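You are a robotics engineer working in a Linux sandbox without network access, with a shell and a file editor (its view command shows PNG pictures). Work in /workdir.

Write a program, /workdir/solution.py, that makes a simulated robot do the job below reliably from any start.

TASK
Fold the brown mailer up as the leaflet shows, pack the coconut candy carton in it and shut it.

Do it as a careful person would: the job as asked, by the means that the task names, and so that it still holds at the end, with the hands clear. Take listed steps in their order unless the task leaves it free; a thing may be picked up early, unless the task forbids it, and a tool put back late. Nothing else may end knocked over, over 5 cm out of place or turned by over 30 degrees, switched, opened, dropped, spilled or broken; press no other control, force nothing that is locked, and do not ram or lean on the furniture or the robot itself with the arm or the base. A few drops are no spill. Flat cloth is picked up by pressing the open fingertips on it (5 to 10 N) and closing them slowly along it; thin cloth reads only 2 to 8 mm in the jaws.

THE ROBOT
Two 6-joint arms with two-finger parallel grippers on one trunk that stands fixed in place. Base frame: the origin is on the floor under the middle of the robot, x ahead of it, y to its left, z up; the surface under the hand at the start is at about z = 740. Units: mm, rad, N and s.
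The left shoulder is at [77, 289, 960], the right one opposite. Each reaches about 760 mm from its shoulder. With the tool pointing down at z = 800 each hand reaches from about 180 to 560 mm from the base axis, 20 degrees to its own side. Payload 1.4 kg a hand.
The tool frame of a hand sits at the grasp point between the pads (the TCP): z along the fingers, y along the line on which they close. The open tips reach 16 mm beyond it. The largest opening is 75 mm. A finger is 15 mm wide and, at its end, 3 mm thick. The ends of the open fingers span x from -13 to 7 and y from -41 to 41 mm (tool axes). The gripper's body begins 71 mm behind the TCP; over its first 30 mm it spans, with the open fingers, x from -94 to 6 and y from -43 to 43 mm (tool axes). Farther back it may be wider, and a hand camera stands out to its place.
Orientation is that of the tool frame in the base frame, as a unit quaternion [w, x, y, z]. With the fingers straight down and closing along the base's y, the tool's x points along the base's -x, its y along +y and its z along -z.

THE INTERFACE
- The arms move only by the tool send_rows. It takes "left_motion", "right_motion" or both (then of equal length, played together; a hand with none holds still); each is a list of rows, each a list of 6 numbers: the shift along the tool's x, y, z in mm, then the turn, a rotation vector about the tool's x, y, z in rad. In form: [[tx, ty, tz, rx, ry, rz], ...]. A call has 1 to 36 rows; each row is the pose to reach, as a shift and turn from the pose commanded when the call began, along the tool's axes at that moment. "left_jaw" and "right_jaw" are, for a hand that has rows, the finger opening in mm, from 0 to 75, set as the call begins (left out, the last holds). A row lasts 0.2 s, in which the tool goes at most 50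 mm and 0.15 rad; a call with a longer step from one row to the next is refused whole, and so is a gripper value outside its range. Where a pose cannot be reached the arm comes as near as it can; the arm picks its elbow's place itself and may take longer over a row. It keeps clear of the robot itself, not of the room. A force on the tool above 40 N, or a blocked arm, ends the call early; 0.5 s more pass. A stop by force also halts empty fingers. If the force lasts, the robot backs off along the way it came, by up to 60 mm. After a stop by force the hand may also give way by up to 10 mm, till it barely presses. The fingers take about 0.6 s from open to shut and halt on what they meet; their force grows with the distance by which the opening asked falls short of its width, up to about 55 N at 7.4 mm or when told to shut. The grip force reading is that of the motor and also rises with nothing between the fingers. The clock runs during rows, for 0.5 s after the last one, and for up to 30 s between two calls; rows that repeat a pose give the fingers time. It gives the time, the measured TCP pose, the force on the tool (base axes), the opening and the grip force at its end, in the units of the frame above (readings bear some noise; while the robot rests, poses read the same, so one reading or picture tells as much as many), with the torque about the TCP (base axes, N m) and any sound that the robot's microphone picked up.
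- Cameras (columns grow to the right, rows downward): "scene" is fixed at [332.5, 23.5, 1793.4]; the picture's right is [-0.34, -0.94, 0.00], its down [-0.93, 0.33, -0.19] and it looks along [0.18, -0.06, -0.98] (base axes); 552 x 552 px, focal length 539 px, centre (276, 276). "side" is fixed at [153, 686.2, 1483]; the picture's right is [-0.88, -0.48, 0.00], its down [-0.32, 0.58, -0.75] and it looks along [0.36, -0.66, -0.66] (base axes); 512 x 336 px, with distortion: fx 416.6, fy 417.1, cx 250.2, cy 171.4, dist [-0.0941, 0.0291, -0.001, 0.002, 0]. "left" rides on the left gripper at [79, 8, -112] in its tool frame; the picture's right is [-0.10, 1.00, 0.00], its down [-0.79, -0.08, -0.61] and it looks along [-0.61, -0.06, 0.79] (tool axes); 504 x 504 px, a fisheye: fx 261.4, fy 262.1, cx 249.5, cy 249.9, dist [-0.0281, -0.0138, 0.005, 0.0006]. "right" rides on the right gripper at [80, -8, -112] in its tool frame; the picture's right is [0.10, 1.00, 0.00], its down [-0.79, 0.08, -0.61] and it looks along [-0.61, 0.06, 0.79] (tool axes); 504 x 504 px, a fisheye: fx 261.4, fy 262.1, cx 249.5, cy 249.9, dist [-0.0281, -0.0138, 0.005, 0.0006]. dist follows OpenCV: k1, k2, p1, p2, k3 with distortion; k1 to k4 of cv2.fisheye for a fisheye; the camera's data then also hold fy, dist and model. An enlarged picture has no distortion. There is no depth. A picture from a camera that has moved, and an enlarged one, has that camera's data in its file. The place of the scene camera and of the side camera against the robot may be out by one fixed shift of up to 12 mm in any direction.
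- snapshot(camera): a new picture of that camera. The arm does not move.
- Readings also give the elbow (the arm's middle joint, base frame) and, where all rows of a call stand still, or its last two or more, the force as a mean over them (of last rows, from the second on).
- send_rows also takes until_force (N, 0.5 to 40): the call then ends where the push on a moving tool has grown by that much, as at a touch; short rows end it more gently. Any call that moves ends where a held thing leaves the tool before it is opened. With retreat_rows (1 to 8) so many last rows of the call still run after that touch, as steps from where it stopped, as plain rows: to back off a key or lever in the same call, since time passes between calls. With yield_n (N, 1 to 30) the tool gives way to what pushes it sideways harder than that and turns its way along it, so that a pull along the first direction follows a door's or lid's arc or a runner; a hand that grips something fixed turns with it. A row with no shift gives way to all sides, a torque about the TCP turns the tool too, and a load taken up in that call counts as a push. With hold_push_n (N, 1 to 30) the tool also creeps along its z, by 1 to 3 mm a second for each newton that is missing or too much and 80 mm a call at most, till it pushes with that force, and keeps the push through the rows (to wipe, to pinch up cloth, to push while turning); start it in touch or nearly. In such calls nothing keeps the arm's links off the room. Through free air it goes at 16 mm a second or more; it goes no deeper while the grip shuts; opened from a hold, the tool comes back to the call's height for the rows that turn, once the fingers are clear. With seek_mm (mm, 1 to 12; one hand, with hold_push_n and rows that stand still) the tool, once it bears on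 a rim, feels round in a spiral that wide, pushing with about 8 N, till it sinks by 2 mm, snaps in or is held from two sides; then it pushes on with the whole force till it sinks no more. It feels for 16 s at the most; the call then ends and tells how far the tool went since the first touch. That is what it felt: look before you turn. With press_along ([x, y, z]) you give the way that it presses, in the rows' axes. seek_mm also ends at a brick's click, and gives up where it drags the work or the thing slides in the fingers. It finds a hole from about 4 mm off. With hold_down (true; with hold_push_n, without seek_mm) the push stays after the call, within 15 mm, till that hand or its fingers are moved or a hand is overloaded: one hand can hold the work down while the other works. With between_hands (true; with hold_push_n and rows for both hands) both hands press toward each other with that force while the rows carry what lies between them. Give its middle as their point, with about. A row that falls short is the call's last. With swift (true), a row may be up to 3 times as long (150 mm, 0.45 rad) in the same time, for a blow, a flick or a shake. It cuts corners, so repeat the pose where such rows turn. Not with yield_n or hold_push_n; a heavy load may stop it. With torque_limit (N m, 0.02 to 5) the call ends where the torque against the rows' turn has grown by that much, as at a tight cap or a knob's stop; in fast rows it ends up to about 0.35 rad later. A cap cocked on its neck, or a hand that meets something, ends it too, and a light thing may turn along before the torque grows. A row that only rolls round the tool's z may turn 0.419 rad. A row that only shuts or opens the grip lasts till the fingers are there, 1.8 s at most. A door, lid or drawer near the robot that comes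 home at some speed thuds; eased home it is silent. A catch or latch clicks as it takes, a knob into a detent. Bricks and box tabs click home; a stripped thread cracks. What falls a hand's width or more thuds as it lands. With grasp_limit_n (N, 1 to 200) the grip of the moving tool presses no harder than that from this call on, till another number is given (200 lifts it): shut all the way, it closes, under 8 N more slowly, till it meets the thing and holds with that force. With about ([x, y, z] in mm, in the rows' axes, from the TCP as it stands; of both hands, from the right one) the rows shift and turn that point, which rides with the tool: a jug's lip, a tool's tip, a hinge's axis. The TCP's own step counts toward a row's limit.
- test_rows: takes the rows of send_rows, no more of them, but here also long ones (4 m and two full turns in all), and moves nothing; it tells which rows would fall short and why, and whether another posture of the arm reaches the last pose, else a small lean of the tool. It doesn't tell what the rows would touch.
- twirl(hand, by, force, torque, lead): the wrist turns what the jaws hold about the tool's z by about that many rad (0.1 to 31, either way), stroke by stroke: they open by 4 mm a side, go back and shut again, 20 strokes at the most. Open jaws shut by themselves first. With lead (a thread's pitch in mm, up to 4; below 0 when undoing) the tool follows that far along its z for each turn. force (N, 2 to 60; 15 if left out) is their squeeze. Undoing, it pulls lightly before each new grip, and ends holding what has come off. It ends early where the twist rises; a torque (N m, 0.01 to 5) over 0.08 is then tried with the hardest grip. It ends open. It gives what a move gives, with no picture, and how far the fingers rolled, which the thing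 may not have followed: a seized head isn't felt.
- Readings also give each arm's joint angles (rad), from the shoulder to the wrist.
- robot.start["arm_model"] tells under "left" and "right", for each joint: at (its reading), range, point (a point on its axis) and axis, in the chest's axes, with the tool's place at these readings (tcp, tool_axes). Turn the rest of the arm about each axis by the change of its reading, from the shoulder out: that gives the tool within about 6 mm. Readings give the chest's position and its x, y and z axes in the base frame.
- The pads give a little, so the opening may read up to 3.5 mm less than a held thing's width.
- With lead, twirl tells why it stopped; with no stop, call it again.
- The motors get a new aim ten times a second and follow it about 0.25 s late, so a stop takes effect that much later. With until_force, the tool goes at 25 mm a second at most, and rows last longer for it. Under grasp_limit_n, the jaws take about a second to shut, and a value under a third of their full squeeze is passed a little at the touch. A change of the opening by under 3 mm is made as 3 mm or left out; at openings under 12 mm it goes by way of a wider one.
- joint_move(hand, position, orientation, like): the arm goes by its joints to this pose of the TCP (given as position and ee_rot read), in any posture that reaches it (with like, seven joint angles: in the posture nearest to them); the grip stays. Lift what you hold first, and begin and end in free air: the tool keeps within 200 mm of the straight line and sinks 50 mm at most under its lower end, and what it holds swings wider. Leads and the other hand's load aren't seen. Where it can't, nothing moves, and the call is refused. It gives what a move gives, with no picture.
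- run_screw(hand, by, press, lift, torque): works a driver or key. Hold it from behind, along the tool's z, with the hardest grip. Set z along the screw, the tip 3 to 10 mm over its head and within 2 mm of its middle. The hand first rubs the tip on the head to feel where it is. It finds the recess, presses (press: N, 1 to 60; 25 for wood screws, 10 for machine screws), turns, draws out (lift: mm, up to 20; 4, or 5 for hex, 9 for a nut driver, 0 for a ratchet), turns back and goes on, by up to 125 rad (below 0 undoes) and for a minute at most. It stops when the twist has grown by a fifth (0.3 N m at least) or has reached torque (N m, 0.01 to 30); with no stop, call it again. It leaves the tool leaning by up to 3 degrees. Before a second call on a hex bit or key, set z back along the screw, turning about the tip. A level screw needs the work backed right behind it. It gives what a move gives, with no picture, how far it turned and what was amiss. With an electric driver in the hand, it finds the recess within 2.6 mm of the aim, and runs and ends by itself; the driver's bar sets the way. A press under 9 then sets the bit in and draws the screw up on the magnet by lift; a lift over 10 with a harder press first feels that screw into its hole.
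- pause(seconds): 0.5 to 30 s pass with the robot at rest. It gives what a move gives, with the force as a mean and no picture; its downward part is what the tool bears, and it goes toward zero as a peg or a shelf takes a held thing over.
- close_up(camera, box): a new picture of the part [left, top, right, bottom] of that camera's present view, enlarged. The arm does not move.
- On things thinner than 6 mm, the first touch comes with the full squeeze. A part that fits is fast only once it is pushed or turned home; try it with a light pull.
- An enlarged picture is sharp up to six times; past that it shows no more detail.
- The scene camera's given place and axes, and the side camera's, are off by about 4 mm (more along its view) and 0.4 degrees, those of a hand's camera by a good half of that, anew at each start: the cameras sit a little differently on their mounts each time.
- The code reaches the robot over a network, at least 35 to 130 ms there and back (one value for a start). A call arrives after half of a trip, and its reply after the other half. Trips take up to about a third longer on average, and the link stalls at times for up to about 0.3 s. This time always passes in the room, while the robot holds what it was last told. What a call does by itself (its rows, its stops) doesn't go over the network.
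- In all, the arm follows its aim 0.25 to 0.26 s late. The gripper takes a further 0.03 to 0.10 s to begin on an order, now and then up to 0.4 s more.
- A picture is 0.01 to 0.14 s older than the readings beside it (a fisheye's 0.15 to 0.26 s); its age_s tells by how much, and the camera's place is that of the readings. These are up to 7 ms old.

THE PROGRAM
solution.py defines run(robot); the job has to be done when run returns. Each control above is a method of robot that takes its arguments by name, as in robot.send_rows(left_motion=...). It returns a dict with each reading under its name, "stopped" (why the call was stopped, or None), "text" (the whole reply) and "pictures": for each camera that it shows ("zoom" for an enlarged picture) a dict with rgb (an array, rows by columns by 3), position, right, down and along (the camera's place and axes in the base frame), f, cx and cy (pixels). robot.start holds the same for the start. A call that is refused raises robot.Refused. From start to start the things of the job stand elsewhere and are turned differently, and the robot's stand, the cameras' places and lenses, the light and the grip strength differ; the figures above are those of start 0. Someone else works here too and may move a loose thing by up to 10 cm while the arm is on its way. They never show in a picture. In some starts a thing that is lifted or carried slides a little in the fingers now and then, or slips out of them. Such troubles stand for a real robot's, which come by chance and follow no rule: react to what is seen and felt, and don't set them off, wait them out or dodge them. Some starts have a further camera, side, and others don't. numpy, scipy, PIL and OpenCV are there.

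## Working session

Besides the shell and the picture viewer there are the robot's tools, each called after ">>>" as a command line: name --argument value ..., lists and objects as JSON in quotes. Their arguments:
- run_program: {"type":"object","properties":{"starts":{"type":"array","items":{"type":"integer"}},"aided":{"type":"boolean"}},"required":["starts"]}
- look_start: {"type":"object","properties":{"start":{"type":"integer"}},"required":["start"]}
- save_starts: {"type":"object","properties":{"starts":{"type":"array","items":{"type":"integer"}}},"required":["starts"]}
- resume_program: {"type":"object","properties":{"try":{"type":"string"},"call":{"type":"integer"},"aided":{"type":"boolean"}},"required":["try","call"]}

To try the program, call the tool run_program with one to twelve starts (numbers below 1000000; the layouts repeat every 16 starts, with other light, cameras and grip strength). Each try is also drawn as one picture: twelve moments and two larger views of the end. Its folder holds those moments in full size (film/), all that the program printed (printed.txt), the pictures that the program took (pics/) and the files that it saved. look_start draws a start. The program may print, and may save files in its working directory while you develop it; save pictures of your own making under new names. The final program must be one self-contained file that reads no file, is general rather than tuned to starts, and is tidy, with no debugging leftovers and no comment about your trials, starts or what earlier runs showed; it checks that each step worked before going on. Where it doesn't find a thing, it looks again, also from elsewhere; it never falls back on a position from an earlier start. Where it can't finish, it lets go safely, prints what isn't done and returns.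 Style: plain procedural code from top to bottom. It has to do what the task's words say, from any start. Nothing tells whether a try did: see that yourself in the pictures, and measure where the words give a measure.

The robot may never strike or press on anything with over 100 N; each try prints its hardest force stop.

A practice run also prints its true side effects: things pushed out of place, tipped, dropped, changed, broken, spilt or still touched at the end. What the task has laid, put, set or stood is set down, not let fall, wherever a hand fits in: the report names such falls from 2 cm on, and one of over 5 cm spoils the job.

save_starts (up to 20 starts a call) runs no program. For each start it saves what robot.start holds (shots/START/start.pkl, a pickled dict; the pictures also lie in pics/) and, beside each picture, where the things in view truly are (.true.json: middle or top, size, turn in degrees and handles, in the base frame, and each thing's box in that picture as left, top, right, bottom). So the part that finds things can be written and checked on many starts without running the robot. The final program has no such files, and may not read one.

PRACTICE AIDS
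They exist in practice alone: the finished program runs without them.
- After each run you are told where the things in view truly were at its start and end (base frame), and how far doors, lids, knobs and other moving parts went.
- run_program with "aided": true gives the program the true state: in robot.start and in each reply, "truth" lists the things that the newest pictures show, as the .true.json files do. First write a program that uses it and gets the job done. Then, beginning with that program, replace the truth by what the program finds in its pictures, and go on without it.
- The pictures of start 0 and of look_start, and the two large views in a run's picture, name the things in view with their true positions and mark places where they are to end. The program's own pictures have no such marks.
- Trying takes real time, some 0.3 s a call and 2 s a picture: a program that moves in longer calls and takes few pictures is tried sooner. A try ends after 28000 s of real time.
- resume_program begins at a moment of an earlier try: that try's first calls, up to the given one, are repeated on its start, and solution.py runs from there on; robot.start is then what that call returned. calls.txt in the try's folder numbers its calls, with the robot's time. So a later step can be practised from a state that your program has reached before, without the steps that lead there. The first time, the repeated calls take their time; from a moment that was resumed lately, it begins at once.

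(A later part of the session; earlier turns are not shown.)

```bash
cd /workdir && wc -l src/*.py && cat mk.sh && cat src/10_base.py src/20_move.py
```

```text
  163 src/10_base.py
  176 src/20_move.py
   63 src/25_blank.py
  152 src/30_see.py
  133 src/35_find.py
  118 src/40_calib.py
  149 src/50_carton.py
   56 src/55_place.py
  250 src/60_fold.py
  127 src/65_walls.py
   96 src/70_shut.py
   78 src/80_run.py
   65 src/90_dev.py
 1626 total
#!/bin/bash
# mk.sh [resume.pkl [stop stage]]
cd /workdir; cat src/*.py > solution.py
if [ -n "$1" ] && [ "$1" != "-" ]; then echo "RESUME='/workdir/runs/$1'" >> solution.py; else echo "RESUME=None" >> solution.py; fi
echo "STOP=${2:-99}" >> solution.py
python -m pyflakes solution.py 2>/dev/null | grep -v "imported but\|redefinition"; python -c "import ast;ast.parse(open('solution.py').read())"
import re

import cv2
import numpy as np
from scipy import ndimage
from scipy.optimize import least_squares
from scipy.spatial.transform import Rotation

HANDS = ("left", "right")
SIDE = {"left": 1, "right": -1}
OTHER = {"left": "right", "right": "left"}
JOINTS = [0, 1, 3, 4, 5, 6]
TIP = 16.0
UP = np.array([0, 0, 1.0])
S = {}


class Failed(Exception):
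    """A step that cannot be finished."""


# ---------------------------------------------------------------- geometry

def frame(p=(0, 0, 0), R=None):
    T = np.eye(4)
    T[:3, 3] = p
    if R is not None:
        T[:3, :3] = R
    return T


def turn(v):
    v = np.asarray(v, float)
    a = np.sqrt(v @ v)
    if a < 1e-12:
        return np.eye(3)
    x, y, z = v / a
    K = np.array([[0, -z, y], [z, 0, -x], [-y, x, 0]])
    return np.eye(3) + np.sin(a) * K + (1 - np.cos(a)) * K @ K


def unturn(R):
    v = 0.5 * np.array([R[2, 1] - R[1, 2], R[0, 2] - R[2, 0], R[1, 0] - R[0, 1]])
    s, c = np.sqrt(v @ v), 0.5 * (R[0, 0] + R[1, 1] + R[2, 2] - 1)
    if c < -0.9:
        return Rotation.from_matrix(R).as_rotvec()
    return v if s < 1e-9 else v * np.arctan2(s, c) / s


def about(axis, degrees):
    return turn(np.radians(degrees) * np.eye(3)["xyz".index(axis)])


def carry(T, points):
    return np.asarray(points, float) @ T[:3, :3].T + T[:3, 3]


def inverse(T):
    return frame(-T[:3, :3].T @ T[:3, 3], T[:3, :3].T)


def blend(A, B, s):
    return frame(A[:3, 3] + (B[:3, 3] - A[:3, 3]) * s, A[:3, :3] @ turn(unturn(A[:3, :3].T @ B[:3, :3]) * s))


def apart(A, B):
    return np.linalg.norm(B[:3, 3] - A[:3, 3]), np.linalg.norm(unturn(A[:3, :3].T @ B[:3, :3]))


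def flat_pose(x, y, yaw, z):
    return frame((x, y, z), about("z", yaw))


def yaw_of(T):
    return np.degrees(np.arctan2(T[1, 0], T[0, 0]))


def wrap(degrees):
    return (degrees + 180) % 360 - 180


def heading(degrees):
    return np.array([np.cos(np.radians(degrees)), np.sin(np.radians(degrees)), 0])


def attitude(toward, lean, camera):
    """The tool's axes when its wrist leans that many degrees toward one heading, with its camera toward another."""
    z = -np.sin(np.radians(lean)) * heading(toward) - np.cos(np.radians(lean)) * UP
    x = turn(np.radians(lean) * heading(toward + 90)) @ heading(camera)
    return np.array([x, np.cross(z, x), z]).T


# ---------------------------------------------------------------- arm model

def make_arm(start, hand):
    m = start["arm_model"][hand]
    chest = np.array(start["chest position"])
    axes = np.array(m["axis"])[JOINTS]
    return {"at": np.array(m["at"])[JOINTS], "range": np.array(m["range"])[JOINTS],
            "point": np.array(m["point"])[JOINTS] + chest, "axis": axes / np.linalg.norm(axes, axis=1)[:, None],
            "tool": frame(np.array(m["tcp"]) + chest, Rotation.from_matrix(np.array(m["tool_axes"]).T).as_matrix()),
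            "offset": np.zeros(6), "sag": np.zeros(3), "foot": np.eye(4), "tip": frame((0, 0, TIP)),
            "camera": inverse(read_pose(start, hand) @ frame((0, 0, TIP))) @ camera_pose(start["pictures"][hand])}


def chain(arm, q):
    """The tool's pose, and the joints' points and axes, at these joint angles."""
    R, p, points, axes = np.eye(3), np.zeros(3), [], []
    for point, axis, angle in zip(arm["point"], arm["axis"], q - arm["at"]):
        points.append(R @ point + p)
        axes.append(R @ axis)
        R = R @ turn(axis * angle)
        p = points[-1] - R @ point
    return frame(p, R) @ arm["tool"], np.array(points), np.array(axes)


def jacobian(point, points, axes):
    return np.vstack([np.cross(axes, point - points).T, axes.T])


def weight_torques(arm, q):
    """What the arm's own weight asks of each joint, in N m."""
    T, points, axes = chain(arm, q)
    masses = [(1, 1.4, (points[1] + points[2]) / 2), (2, 1.0, (points[2] + points[3]) / 2),
              (3, 0.45, (points[3] + points[4]) / 2), (4, 1.0, carry(T, (-44, 0, -120)))]
    out = np.zeros(6)
    for last, kg, at in masses:
        d = (at - points[1:last + 1]) * kg * 0.00981
        out[1:last + 1] += d[:, 0] * axes[1:last + 1, 1] - d[:, 1] * axes[1:last + 1, 0]
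    return out


def bend(arm, q):
    """How far the links stand from what the motors read."""
    return arm["offset"] + weight_torques(arm, q) * arm["sag"][[0, 0, 1, 2, 2, 2]]


def tip_pose(arm, q):
    """Where the fingertips truly are at these motor readings."""
    return arm["foot"] @ chain(arm, q + bend(arm, q))[0] @ arm["tip"]


def solve_arm(arm, T, q):
    """Motor angles that bring the fingertips to T; the place counts for more than the attitude."""
    q = np.array(q, float)
    low, high = arm["range"][:, 0] + 0.06, arm["range"][:, 1] - 0.06
    low[2] = 0.3
    T = inverse(arm["foot"]) @ T
    for _ in range(40):
        F, points, axes = chain(arm, q + bend(arm, q))
        F = F @ arm["tip"]
        at = F[:3, 3]
        miss = np.r_[T[:3, 3] - at, 25 * unturn(T[:3, :3] @ F[:3, :3].T)]
        J = jacobian(at, points, axes) * np.array([1, 1, 1, 25, 25, 25])[:, None]
        pull = J.T @ miss
        J[:, ((q <= low) & (pull < 0)) | ((q >= high) & (pull > 0))] = 0
        step = np.linalg.solve(J.T @ J + np.eye(6), J.T @ miss)
        new = np.clip(q + step * min(1, 0.3 / (np.abs(step).max() + 1e-9)), low, high)
        done = np.abs(new - q).max() < 2e-4
        q = new
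        if done:
            break
    return q, np.linalg.norm(miss[:3]), np.degrees(np.linalg.norm(miss[3:]) / 25)


# ---------------------------------------------------------------- moving
# The joints are springs with friction, so each command runs ahead of its aim by what friction and load will take.

STIFFNESS = np.array([80, 80, 80, 10, 10, 10.0])
STICK = np.radians([0.33, 0.28, 0.33, 0.66, 0.7, 0.72])
STICK_UNDER_LOAD = np.radians([0.12, 0.122, 0.125, 0.5, 0.9, 0.7])
DROOP = np.radians([0, 0.15, 0.1, 0, 0, 0])
NO_PUSH = np.zeros(3)


def angles(hand):
    return np.array(S["reply"][hand + "_joint angles"])[JOINTS]


def tip(hand):
    return tip_pose(S["arm"][hand], angles(hand))


def aim(hand):
    return tip_pose(S["arm"][hand], S["aim"][hand])


def read_pose(reply, hand):
    w, x, y, z = reply[hand + "_ee_rot"]
    return frame(reply[hand + "_position"], Rotation.from_quat([x, y, z, w]).as_matrix())


def rest(seconds=0.5):
    S["reply"] = S["robot"].pause(seconds=seconds)


def take_stock(hand, q):
    """Start anew from a command of these motor angles."""
    S["sent"][hand], S["aim"][hand] = chain(S["arm"][hand], q)[0], np.array(q)
    S["lead"][hand], S["trim"][hand], S["push"][hand] = np.zeros(6), np.zeros(6), NO_PUSH


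def jump(hand, q):
    """Go by the joints to these angles, in free air; afterwards the commanded pose is known exactly."""
    T = chain(S["arm"][hand], q)[0]
    x, y, z, w = Rotation.from_matrix(T[:3, :3]).as_quat()
    S["reply"] = S["robot"].joint_move(hand=hand, position=[float(v) for v in T[:3, 3]],
                                       orientation=[float(v) for v in (w, x, y, z)],
                                       like=[float(v) for v in np.insert(q, 2, 0)])
    take_stock(hand, q)


def send(commands, jaws=None, **options):
    """Play lists of commanded motor angles, one list for each hand that moves."""
    count = max(len(c) for c in commands.values())
    poses = {h: [chain(S["arm"][h], c[min(i, len(c) - 1)])[0] for i in range(count)] for h, c in commands.items()}
    rows = {h: [] for h in poses}
    for i in range(count):
        before = {h: poses[h][i - 1] if i else S["sent"][h] for h in poses}
        parts = max(int(max(d / 48, a / 0.145)) + 1 for d, a in (apart(before[h], poses[h][i]) for h in poses))
        for h in poses:
            rows[h] += [blend(before[h], poses[h][i], (k + 1) / parts) for k in range(parts)]
    first, total, restarts = 0, len(next(iter(rows.values()))), 0
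    while first < total:
        call = dict(options)
        for h in rows:
            steps = [inverse(S["sent"][h]) @ T for T in rows[h][first:first + 36]]
            call[h + "_motion"] = [[float(v) for v in np.r_[T[:3, 3], unturn(T[:3, :3])]] for T in steps]
            S["sent"][h] = rows[h][first:first + 36][-1]
            if jaws and h in jaws:
                call[h + "_jaw"] = float(jaws[h])
        S["reply"] = S["robot"].send_rows(**call)
        stopped = S["reply"]["stopped"] or ""
        if "left the tool" in stopped and restarts < 4:
            # Springy board that brushes both fingers counts as held: go on from the row that was cut short.
            first, restarts = first + int(re.search(r"row (\d+)", stopped).group(1)) - 1, restarts + 1
            note("  restart", stopped)
            for h in rows:
                S["sent"][h] = read_pose(S["reply"], h)
            for h in rows:
                rows[h][first:first] = [blend(S["sent"][h], rows[h][first], s) for s in (0.34, 0.67)]
            total += 2
        elif stopped or "out of reach" in S["reply"]["text"]:
            for h in rows:
                take_stock(h, angles(h))
            raise Failed("a move ended early: " + (stopped or S["reply"]["text"].split("out of reach")[1][:150]))
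        else:
            first += 36


def with_lead(hand, path, pushes):
    """Commands that run ahead of a path of motor angles by the joints' friction and by the wanted pushes (N)."""
    arm, before, out = S["arm"][hand], S["aim"][hand], []
    lead, trim = S["lead"][hand], S["trim"][hand]
    for q, push in zip(path, pushes):
        lead = np.clip(lead + (q - before) / np.radians(0.1), -1, 1)
        trim = trim * np.exp(-np.abs(q - before) / np.radians(8))
        T, points, axes = chain(arm, q)
        load = jacobian(carry(T, (0, 0, TIP)), points, axes)[:3].T @ push / 1000
        friction = STICK + STICK_UNDER_LOAD * np.abs(load - weight_torques(arm, q))
        command = q - DROOP + trim + lead * friction + load / STIFFNESS
        out.append(np.clip(command, arm["range"][:, 0] + 0.01, arm["range"][:, 1] - 0.01))
        before = q
    S["aim"][hand], S["lead"][hand], S["trim"][hand], S["push"][hand] = before, lead, trim, pushes[-1]
    return out


def course(hand, stations, mm=40, degrees=8):
    """Motor angles and pushes along straight lines through fingertip poses; a station is a pose, or a pose and a push."""
    arm, q, path, pushes = S["arm"][hand], S["aim"][hand], [], []
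    A, before = aim(hand), S["push"][hand]
    for station in stations:
        B, push = station if isinstance(station, tuple) else (station, NO_PUSH)
        d, a = apart(A, B)
        n = max(1, int(np.ceil(max(d / mm, np.degrees(a) / degrees, np.linalg.norm(push - before) / 6) - 0.01)))
        for k in range(1, n + 1):
            q, miss, twist = solve_arm(arm, blend(A, B, k / n), q)
            if miss > 4 or twist > 12:
                raise Failed(f"the {hand} hand cannot reach {blend(A, B, k / n)[:3, 3].round()}")
            path.append(q)
            pushes.append(before + (push - before) * k / n)
        if miss > 1 or twist > 3:
            note("  short", hand, round(miss, 1), round(twist, 1), np.degrees(q).round())
        A, before = B, push
    return path, pushes


def glide(hand, *stations, mm=40, degrees=8, jaw=None, **options):
    send({hand: with_lead(hand, *course(hand, stations, mm, degrees))}, None if jaw is None else {hand: jaw}, **options)


def swing(hand, q, jaw=None):
    """Go by the joints to these angles, in free air."""
    count = int(np.abs(q - S["aim"][hand]).max() / 0.11) + 1
    path = np.linspace(S["aim"][hand], q, count + 1)[1:]
    send({hand: with_lead(hand, path, [NO_PUSH] * count)}, None if jaw is None else {hand: jaw})


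def toward_shoulder(hand, p):
    d = S["arm"][hand]["point"][0] - p
    return np.degrees(np.arctan2(d[1], d[0]))


def posture(hand, T, elbow=35):
    """Motor angles that reach T with the elbow bent and the wrist clear of the trunk, or None."""
    arm = S["arm"][hand]
    q, miss, twist = solve_arm(arm, T, np.radians([-SIDE[hand] * wrap(toward_shoulder(hand, T[:3, 3]) + 180), 40, 95, 35, 90, 0]))
    return q if miss < 1 and twist < 2 and q[2] > np.radians(elbow) and chain(arm, q)[1][3:5, 0].min() > 185 else None


def aside(hand):
    return posture(hand, frame((270, SIDE[hand] * 400, S["table"] + 210), attitude(180, 5, 180)))


def glide_both(stations, jaws=None):
    courses = {h: course(h, s) for h, s in stations.items()}
    send({h: with_lead(h, *c) for h, c in courses.items()}, jaws)


def work(hand, *stations, mm=40):
    """Move one hand while the other, which holds the work down, answers its level pushes."""
    path, pushes = course(hand, stations, mm)
    holder = OTHER[hand]
    answers = [S["push"][holder] * UP - 0.6 * push * (1, 1, 0) for push in pushes]
    send({hand: with_lead(hand, path, pushes), holder: with_lead(holder, [S["aim"][holder]] * len(path), answers)})


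def settle(hand, mm=1.2):
    """In free air, bring the fingertips onto their aim with the three big joints."""
    arm, goal = S["arm"][hand], aim(hand)[:3, 3]
    for _ in range(3):
        miss = goal - tip(hand)[:3, 3]
        if np.linalg.norm(miss) < mm:
            return
        T, points, axes = chain(arm, angles(hand))
        step = np.linalg.solve(jacobian(carry(T, (0, 0, TIP)), points, axes)[:3, :3], miss)
        S["trim"][hand][:3] += 0.85 * step
        S["lead"][hand][:3] = np.where(np.abs(step) > np.radians(0.1), 0.85 * np.sign(step), S["lead"][hand][:3])
        send({hand: with_lead(hand, [S["aim"][hand]], [S["push"][hand]])})
```

```bash
cd /workdir && cat src/55_place.py src/60_fold.py
```

```text
# ---------------------------------------------------------------- laying the blank where both hands can work on it

BLANK_MIDDLE = np.array([0, 70, BOARD])
SPOTS = np.array([(s * x, y, BOARD) for s in (-1, 1) for x, y in (
    (0, 255), (45, 255), (105, 187), (117, 85), (185, 28), (185, -28), (117, -85), (50, -88))], float)


def easy_pose(hand, p, lean=25, roll=60):
    """A pose with the fingertips at p and the wrist leaning toward the arm's own shoulder."""
    toward = toward_shoulder(hand, p)
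    return frame(p, attitude(toward, lean, toward + SIDE[hand] * roll))


def slide_blank(goal):
    """One stroke of pressed fingertips that takes the flat blank toward the goal."""
    start, end = carry(S["box"], BLANK_MIDDLE), carry(goal, BLANK_MIDDLE)
    far = np.linalg.norm(end - start) > 90
    twist = 0 if far else np.clip(wrap(yaw_of(goal) - yaw_of(S["box"])), -45, 45)

    def way(spot):
        arm = carry(S["box"], spot) - start
        return np.array([start + (end - start) * s + about("z", twist * s) @ arm for s in np.linspace(0, 1.1, 12)])

    ways = {}
    if far:
        hand = "left" if start[1] > 0 else "right"
        ways[hand] = way((0, 40, BOARD))
    for hand in () if far else HANDS:
        for w in sorted((way(spot) for spot in SPOTS), key=lambda w: -SIDE[hand] * w[:, 1].mean()):
            if w[:, 0].min() > max(S["edge"] + 12, 270) and all(posture(hand, easy_pose(hand, p)) is not None for p in w[[0, -1]]):
                ways[hand] = w
                break
    poses = {h: [easy_pose(h, p) for p in w] for h, w in ways.items()}
    drags = {h: 3 * np.gradient(w, axis=0) / (np.linalg.norm(np.gradient(w, axis=0), axis=1)[:, None] + 0.1) for h, w in ways.items()}
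    if len(poses) < 2 - far:
        raise Failed("the hands cannot both reach the blank")
    for hand in HANDS:
        if hand not in poses:
            swing(hand, aside(hand))
    glide_both({h: [raised(p[0], 40), raised(p[0], 6)] for h, p in poses.items()}, {h: 0 for h in poses})
    glide_both({h: [raised(p[0], 3), p[0], (p[0], -5 * UP)] + [(T, d - 5 * UP) for T, d in zip(p, drags[h])]
                + [(p[-1], drags[h][-1] - 5 * UP)] * 2 + [p[-1], raised(p[-1], 40)] for h, p in poses.items()})


def place_blank():
    """Lay the blank before the robot, with its lid to the left."""
    goal = flat_pose(np.clip(S["edge"] + 85, 410, 450), 0, 0, S["table"])
    for _ in range(12):
        see_mailer("left", "right")
        if abs(wrap(yaw_of(S["box"]))) < 4 and np.linalg.norm(S["box"][:2, 3] - goal[:2, 3]) < 12:
            return
        slide_blank(goal)
        note("slid", "left")
    raise Failed("the blank would not slide into place")


# ---------------------------------------------------------------- handling the mailer

FLEX = 0.42


def on_box(p, R):
    return S["box"] @ frame(p, R)


def box_push(force):
    return S["box"][:3, :3] @ np.asarray(force, float)


def tip_on_box(hand):
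    return (inverse(S["box"]) @ tip(hand))[:3, 3]


def felt(hand):
    """Where the fingertips are in the mailer's frame while they push: the links bend more than the motors read."""
    return carry(inverse(S["box"]), tip(hand)[:3, 3] - FLEX * S["push"][hand])


def raised(T, mm):
    return frame(T[:3, 3] + mm * UP, T[:3, :3])


def press_on(hand, T, newtons):
    """Come down on the board from a little above it, and keep it pressed to the table."""
    glide(hand, raised(T, 7), mm=25)
    settle(hand, 2)
    glide(hand, T, (T, -newtons * UP), mm=4)


def let_up(hand, mm=15):
    T = aim(hand)
    glide(hand, T, raised(T, mm), mm=20)


def swung(name, degrees):
    return panel_poses(np.eye(4), {**S["folds"], name: degrees})[name]


def about_crease(name, p):
    """The distance of a point in the mailer's frame from a panel's crease, and its angle round that crease."""
    _, (x, y), (u, v), _ = PANELS[name]
    p = carry(inverse(swung(name, 0)), p)
    out, up = (p[0] - x) * u + (p[1] - y) * v, p[2] - BOARD / 2
    return np.hypot(out, up), np.degrees(np.arctan2(up, out))


def pry_front(preload, top):
    """Lift the front wall off the table with a finger's pad that bears on its edge."""
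    R, down, spot, out = attitude(-90, 15, 180), -4 * UP, np.array([-25, -116, BOARD / 2]), heading(-90)
    corner = -9.7 * out + 1.9 * UP

    def edge(degrees, off=0):
        return on_box(carry(swung("front", degrees), spot + off * out) + corner, R)

    def lifted(degrees, share=1):
        force = 5.3 * min(1, degrees / 12) * UP - preload * out
        return edge(degrees), share * box_push(swung("front", degrees)[:3, :3] @ force)

    glide("right", raised(edge(0, 25), 50), raised(edge(0, 9), 15), raised(edge(0, 7), 5), jaw=20)
    settle("right", 1.5)
    work("right", edge(0, 7), (edge(0, 7), down), *[(edge(0), down - box_push(n * out)) for n in (3, preload + 1)], mm=4)
    note("edge", "right")
    work("right", *[lifted(a) for a in np.arange(0, top + 1, 3)])
    rest(2)
    note("pried %.0f %.0f" % about_crease("front", felt("right") - corner), "right")
    work("right", lifted(0.8 * top, 0.7), lifted(0.6 * top, 0.4), edge(0.4 * top), edge(0.4 * top, 14))
    glide("right", raised(edge(0.4 * top, 30), 50))


def push_over(hand, name, spot, lean, first, last, need):
    """Push a flap round its crease with the fingertips on its outer face, and hold it there till the crease has set."""
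    out = np.degrees(np.arctan2(*PANELS[name][2][::-1]))
    length, behind = about_crease(name, (*spot, -3))

    def station(degrees, force):
        T = swung(name, degrees)
        return on_box(carry(T, (*spot, -3)), attitude(out, lean(degrees), 180)), box_push(force * T[:3, 2])

    def resisting(degrees):
        return np.interp(degrees, [60, 100, 130, 148], [0.26, 0.18, 0.2, 0.45]) * need / length * 1000

    steps = np.linspace(first, last - 3, int((last - first) / 8) + 2)
    work(hand, *[station(a, resisting(a) * min(1, (a - first) / (20 + first / 3))) for a in steps])
    force, goal = resisting(last - 3), last - 3
    for _ in range(6):
        now = about_crease(name, felt(hand))[1] - behind
        note("pushed %.1f %.1f" % (now, force), hand)
        if now > last - 1.5:
            break
        force += 0.3 * np.radians(goal - now) * length
        goal = last
        work(hand, station(last, force))
    rest(4)
    note("held %.1f" % (about_crease(name, felt(hand))[1] - behind), hand)
    work(hand, *[station(last * s, min(force, resisting(130)) * max(0, s - 0.6) * 2.5) for s in (0.9, 0.8, 0.7, 0.6, 0.59 - 15 / length / np.radians(last))])


def sided(hand, toward, lean, camera):
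    """An attitude given for the right hand, mirrored for the left."""
    return attitude(toward, lean, camera) if hand == "right" else attitude(180 - toward, lean, 180 - camera)


def on_side(hand, x, y, z):
    return np.array([-SIDE[hand] * x, y, z])


def grip_front(hand):
    T = on_box(on_side(hand, 45, -59, 30), sided(hand, 0, 30, 0))
    over = frame(T[:3, 3] + box_push((0, -np.tan(np.radians(90 - S["folds"]["front"])) * 45, 0)), T[:3, :3])
    glide(hand, raised(over, 50), jaw=45)
    glide(hand, over, mm=20)
    settle(hand, 2)
    glide(hand, T, T, T, T, jaw=0)
    S["folds"]["front"] = 90


def fold_ear(hand, wall, last):
    name = f"{hand} {wall} ear"
    spot, attitudes = {"back": ((128, 77, -5), [(0, -5, 60, -95), (60, -5, 62, -95), (95, -15, 62, -105), (150, -40, 57, -130)]),
                       "front": ((128, -81, -5), [(0, -25, 40, -25), (60, -10, 40, -10), (150, 0, 40, 0)])}[wall]
    spot, attitudes = on_side(hand, *spot), np.array(attitudes)
    length, behind = about_crease(name, carry(swung(name, 0), spot))

    def station(degrees, force=0):
        T = swung(name, degrees)
        R = sided(hand, *[np.interp(degrees, attitudes[:, 0], column) for column in attitudes.T[1:]])
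        return on_box(carry(T, spot), R), box_push(force * T[:3, 2])

    first = S["folds"][name] - 22
    A = station(first)[0]
    glide(hand, frame(A[:3, 3] + box_push(on_side(hand, 45, -10, 65)), A[:3, :3]), frame(A[:3, 3] + box_push(on_side(hand, 35, 0, 20)), A[:3, :3]), A, jaw=0)
    settle(hand, 2)
    note("behind", hand)
    work(hand, *[station(a, np.interp(a - first, [15, 35, 150], [0, 2.3, 1.4])) for a in np.linspace(first, last, 16)[1:]])
    note("pushed %.0f %.1f" % (about_crease(name, felt(hand))[0], about_crease(name, felt(hand))[1] - behind), hand)
    rest(4)
    note("held", hand)
    work(hand, *[station(a) for a in np.linspace(last, 0.59 * last - 25, 6)[1:]])
    A = aim(hand)
    glide(hand, frame(A[:3, 3] + box_push(on_side(hand, 60, 0, 70)), A[:3, :3]))


def raise_side(hand):
    holder, name = OTHER[hand], hand + " outer"
    H, pivot = aim(holder), S["box"] @ frame(on_side(hand, -93, 0, 0))
    tilted = pivot @ frame(R=about("y", 6.5 * SIDE[hand])) @ inverse(pivot) @ H
    R = sided(hand, -15, 60, -105)
    glide(hand, on_box(on_side(hand, 245, -10, 70), R), on_box(on_side(hand, 235, -10, 14), R), jaw=0)
    glide(holder, H, tilted, tilted)
    settle(hand, 2)
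    note("tilted", holder)
    glide(hand, on_box(on_side(hand, 195, 0, 13), R), mm=15)
    glide(holder, H, (H, -12 * UP))
    note("under", hand)

    def station(degrees, force):
        T = swung(name, degrees)
        R = sided(hand, -15, np.interp(degrees, [20, 90], [60, 40]), -105)
        return on_box(carry(T, on_side(hand, 190, 0, -3)), R), box_push(force * T[:3, 2])

    work(hand, *[station(a, 2) for a in np.linspace(14, 96, 12)])
    rest(4)
    note("held", hand)
    work(hand, *[station(a, 0) for a in np.linspace(90, 40, 5)])
    glide(hand, on_box(on_side(hand, 220, -10, 90), sided(hand, -15, 45, -105)))


def roll_side(hand):
    R = sided(hand, -90, 25, -90)

    def station(x, z, fx=0, fz=0, gap=58):
        return on_box(on_side(hand, x + gap / 2, 0, z), R), box_push(on_side(hand, fx, 0, fz))

    glide(hand, station(195, 120), station(185, 85), jaw=58)
    settle(hand, 2)
    arc = [station(90 - 38 * np.sin(u) + 4 * np.cos(u), 60 + 38 * np.cos(u) + 3 * np.sin(u), -2.5 * np.cos(u), -4 * np.sin(u))
           for u in np.radians([20, 45, 70, 90])]
    work(hand, station(150, 88, -1), station(125, 95, -2), station(98, 100, -2.5), *arc, mm=12)
    note("roll", hand)
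    work(hand, station(52, 48, 1, -4), mm=6)
    note("down", hand)
    glide(hand, station(55, 38, 1, -3, 45), station(55, 26, 1, -2, 45), jaw=45, mm=6)
    tilted = about("y", 9 * SIDE[hand]) @ R

    def astride(x, z, force):
        return on_box(on_side(hand, x, 0, z), tilted), -force * UP

    glide(hand, *[astride(81, 20, 1)] * 3, jaw=30)
    note("astride", hand)
    glide(hand, *[astride(*v) for v in ((86, 20, 2), (89, 20, 6), (90, 19, 12), (90, 18, 18), (90, 17, 22), (90, 17, 22),
                                        (90, 17, 22), (90, 16, 24))], jaw=0, grasp_limit_n=36)
    note("pinch %.1f %.1f" % (S["reply"][hand + "_finger_gap"], S["reply"][hand + "_grip_force"]), hand)
    glide(hand, astride(90, 21, 6))
    glide(hand, *[astride(90, 21, 3)] * 3, astride(88, 80, 0), jaw=40, grasp_limit_n=200)
    note("open", hand)


def seat_side(hand):
    def station(z, force=0):
        return on_box(on_side(hand, 80, 0, z), sided(hand, -10, 55, -100)), -force * UP

    glide(hand, raised(aim(hand), 15), station(95), station(75), jaw=0)
    settle(hand, 1.5)
    glide(hand, station(63), station(63, 24), station(63, 24), mm=4)
    note("seated", hand)
    glide(hand, station(63), station(95))


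def let_go(hand):
    T = aim(hand)
    glide(hand, T, T, T, raised(T, 70), jaw=45)


def stand_by(hand, out=215, high=160):
    """Bring the open hand beside the mailer, from where its camera sees all of it."""
    s = SIDE[hand]
    glide(hand, frame(S["box"][:3, 3] + (-70, s * out, high), attitude(s * 120, 46, s * 130)), jaw=75)


def inspect(hand, out=215, high=160):
    stand_by(hand, out, high)
    see_mailer(hand)


def move_box(hand, goal):
    start, held = S["box"], inverse(S["box"]) @ aim(hand)
    glide(hand, *[blend(start, goal, s) @ held for s in np.linspace(0, 1, int(np.degrees(apart(start, goal)[1]) / 5) + 2)[1:]])
    S["box"] = goal


def stand_lid(hand):
    R = sided(hand, -10, 60, -100)

    def station(degrees, out=0, force=0):
        return on_box(carry(swung("back", degrees), on_side(hand, 108 + out, 172, -4)), R), box_push((0, -force, 0))

    first = S["folds"]["back"] - 10
    glide(hand, raised(station(first + 15, 75)[0], 25), station(first, 50), station(first), jaw=0)
    glide(hand, station(first + 10, 0, 0.3), station(94, 0, 0.8), mm=10)
    glide(hand, station(70), station(70, 50), raised(station(90, 80)[0], 25))


def shifted(T, hand, x, y, z):
    return frame(T[:3, 3] + box_push(on_side(hand, x, y, z)), T[:3, :3])
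```

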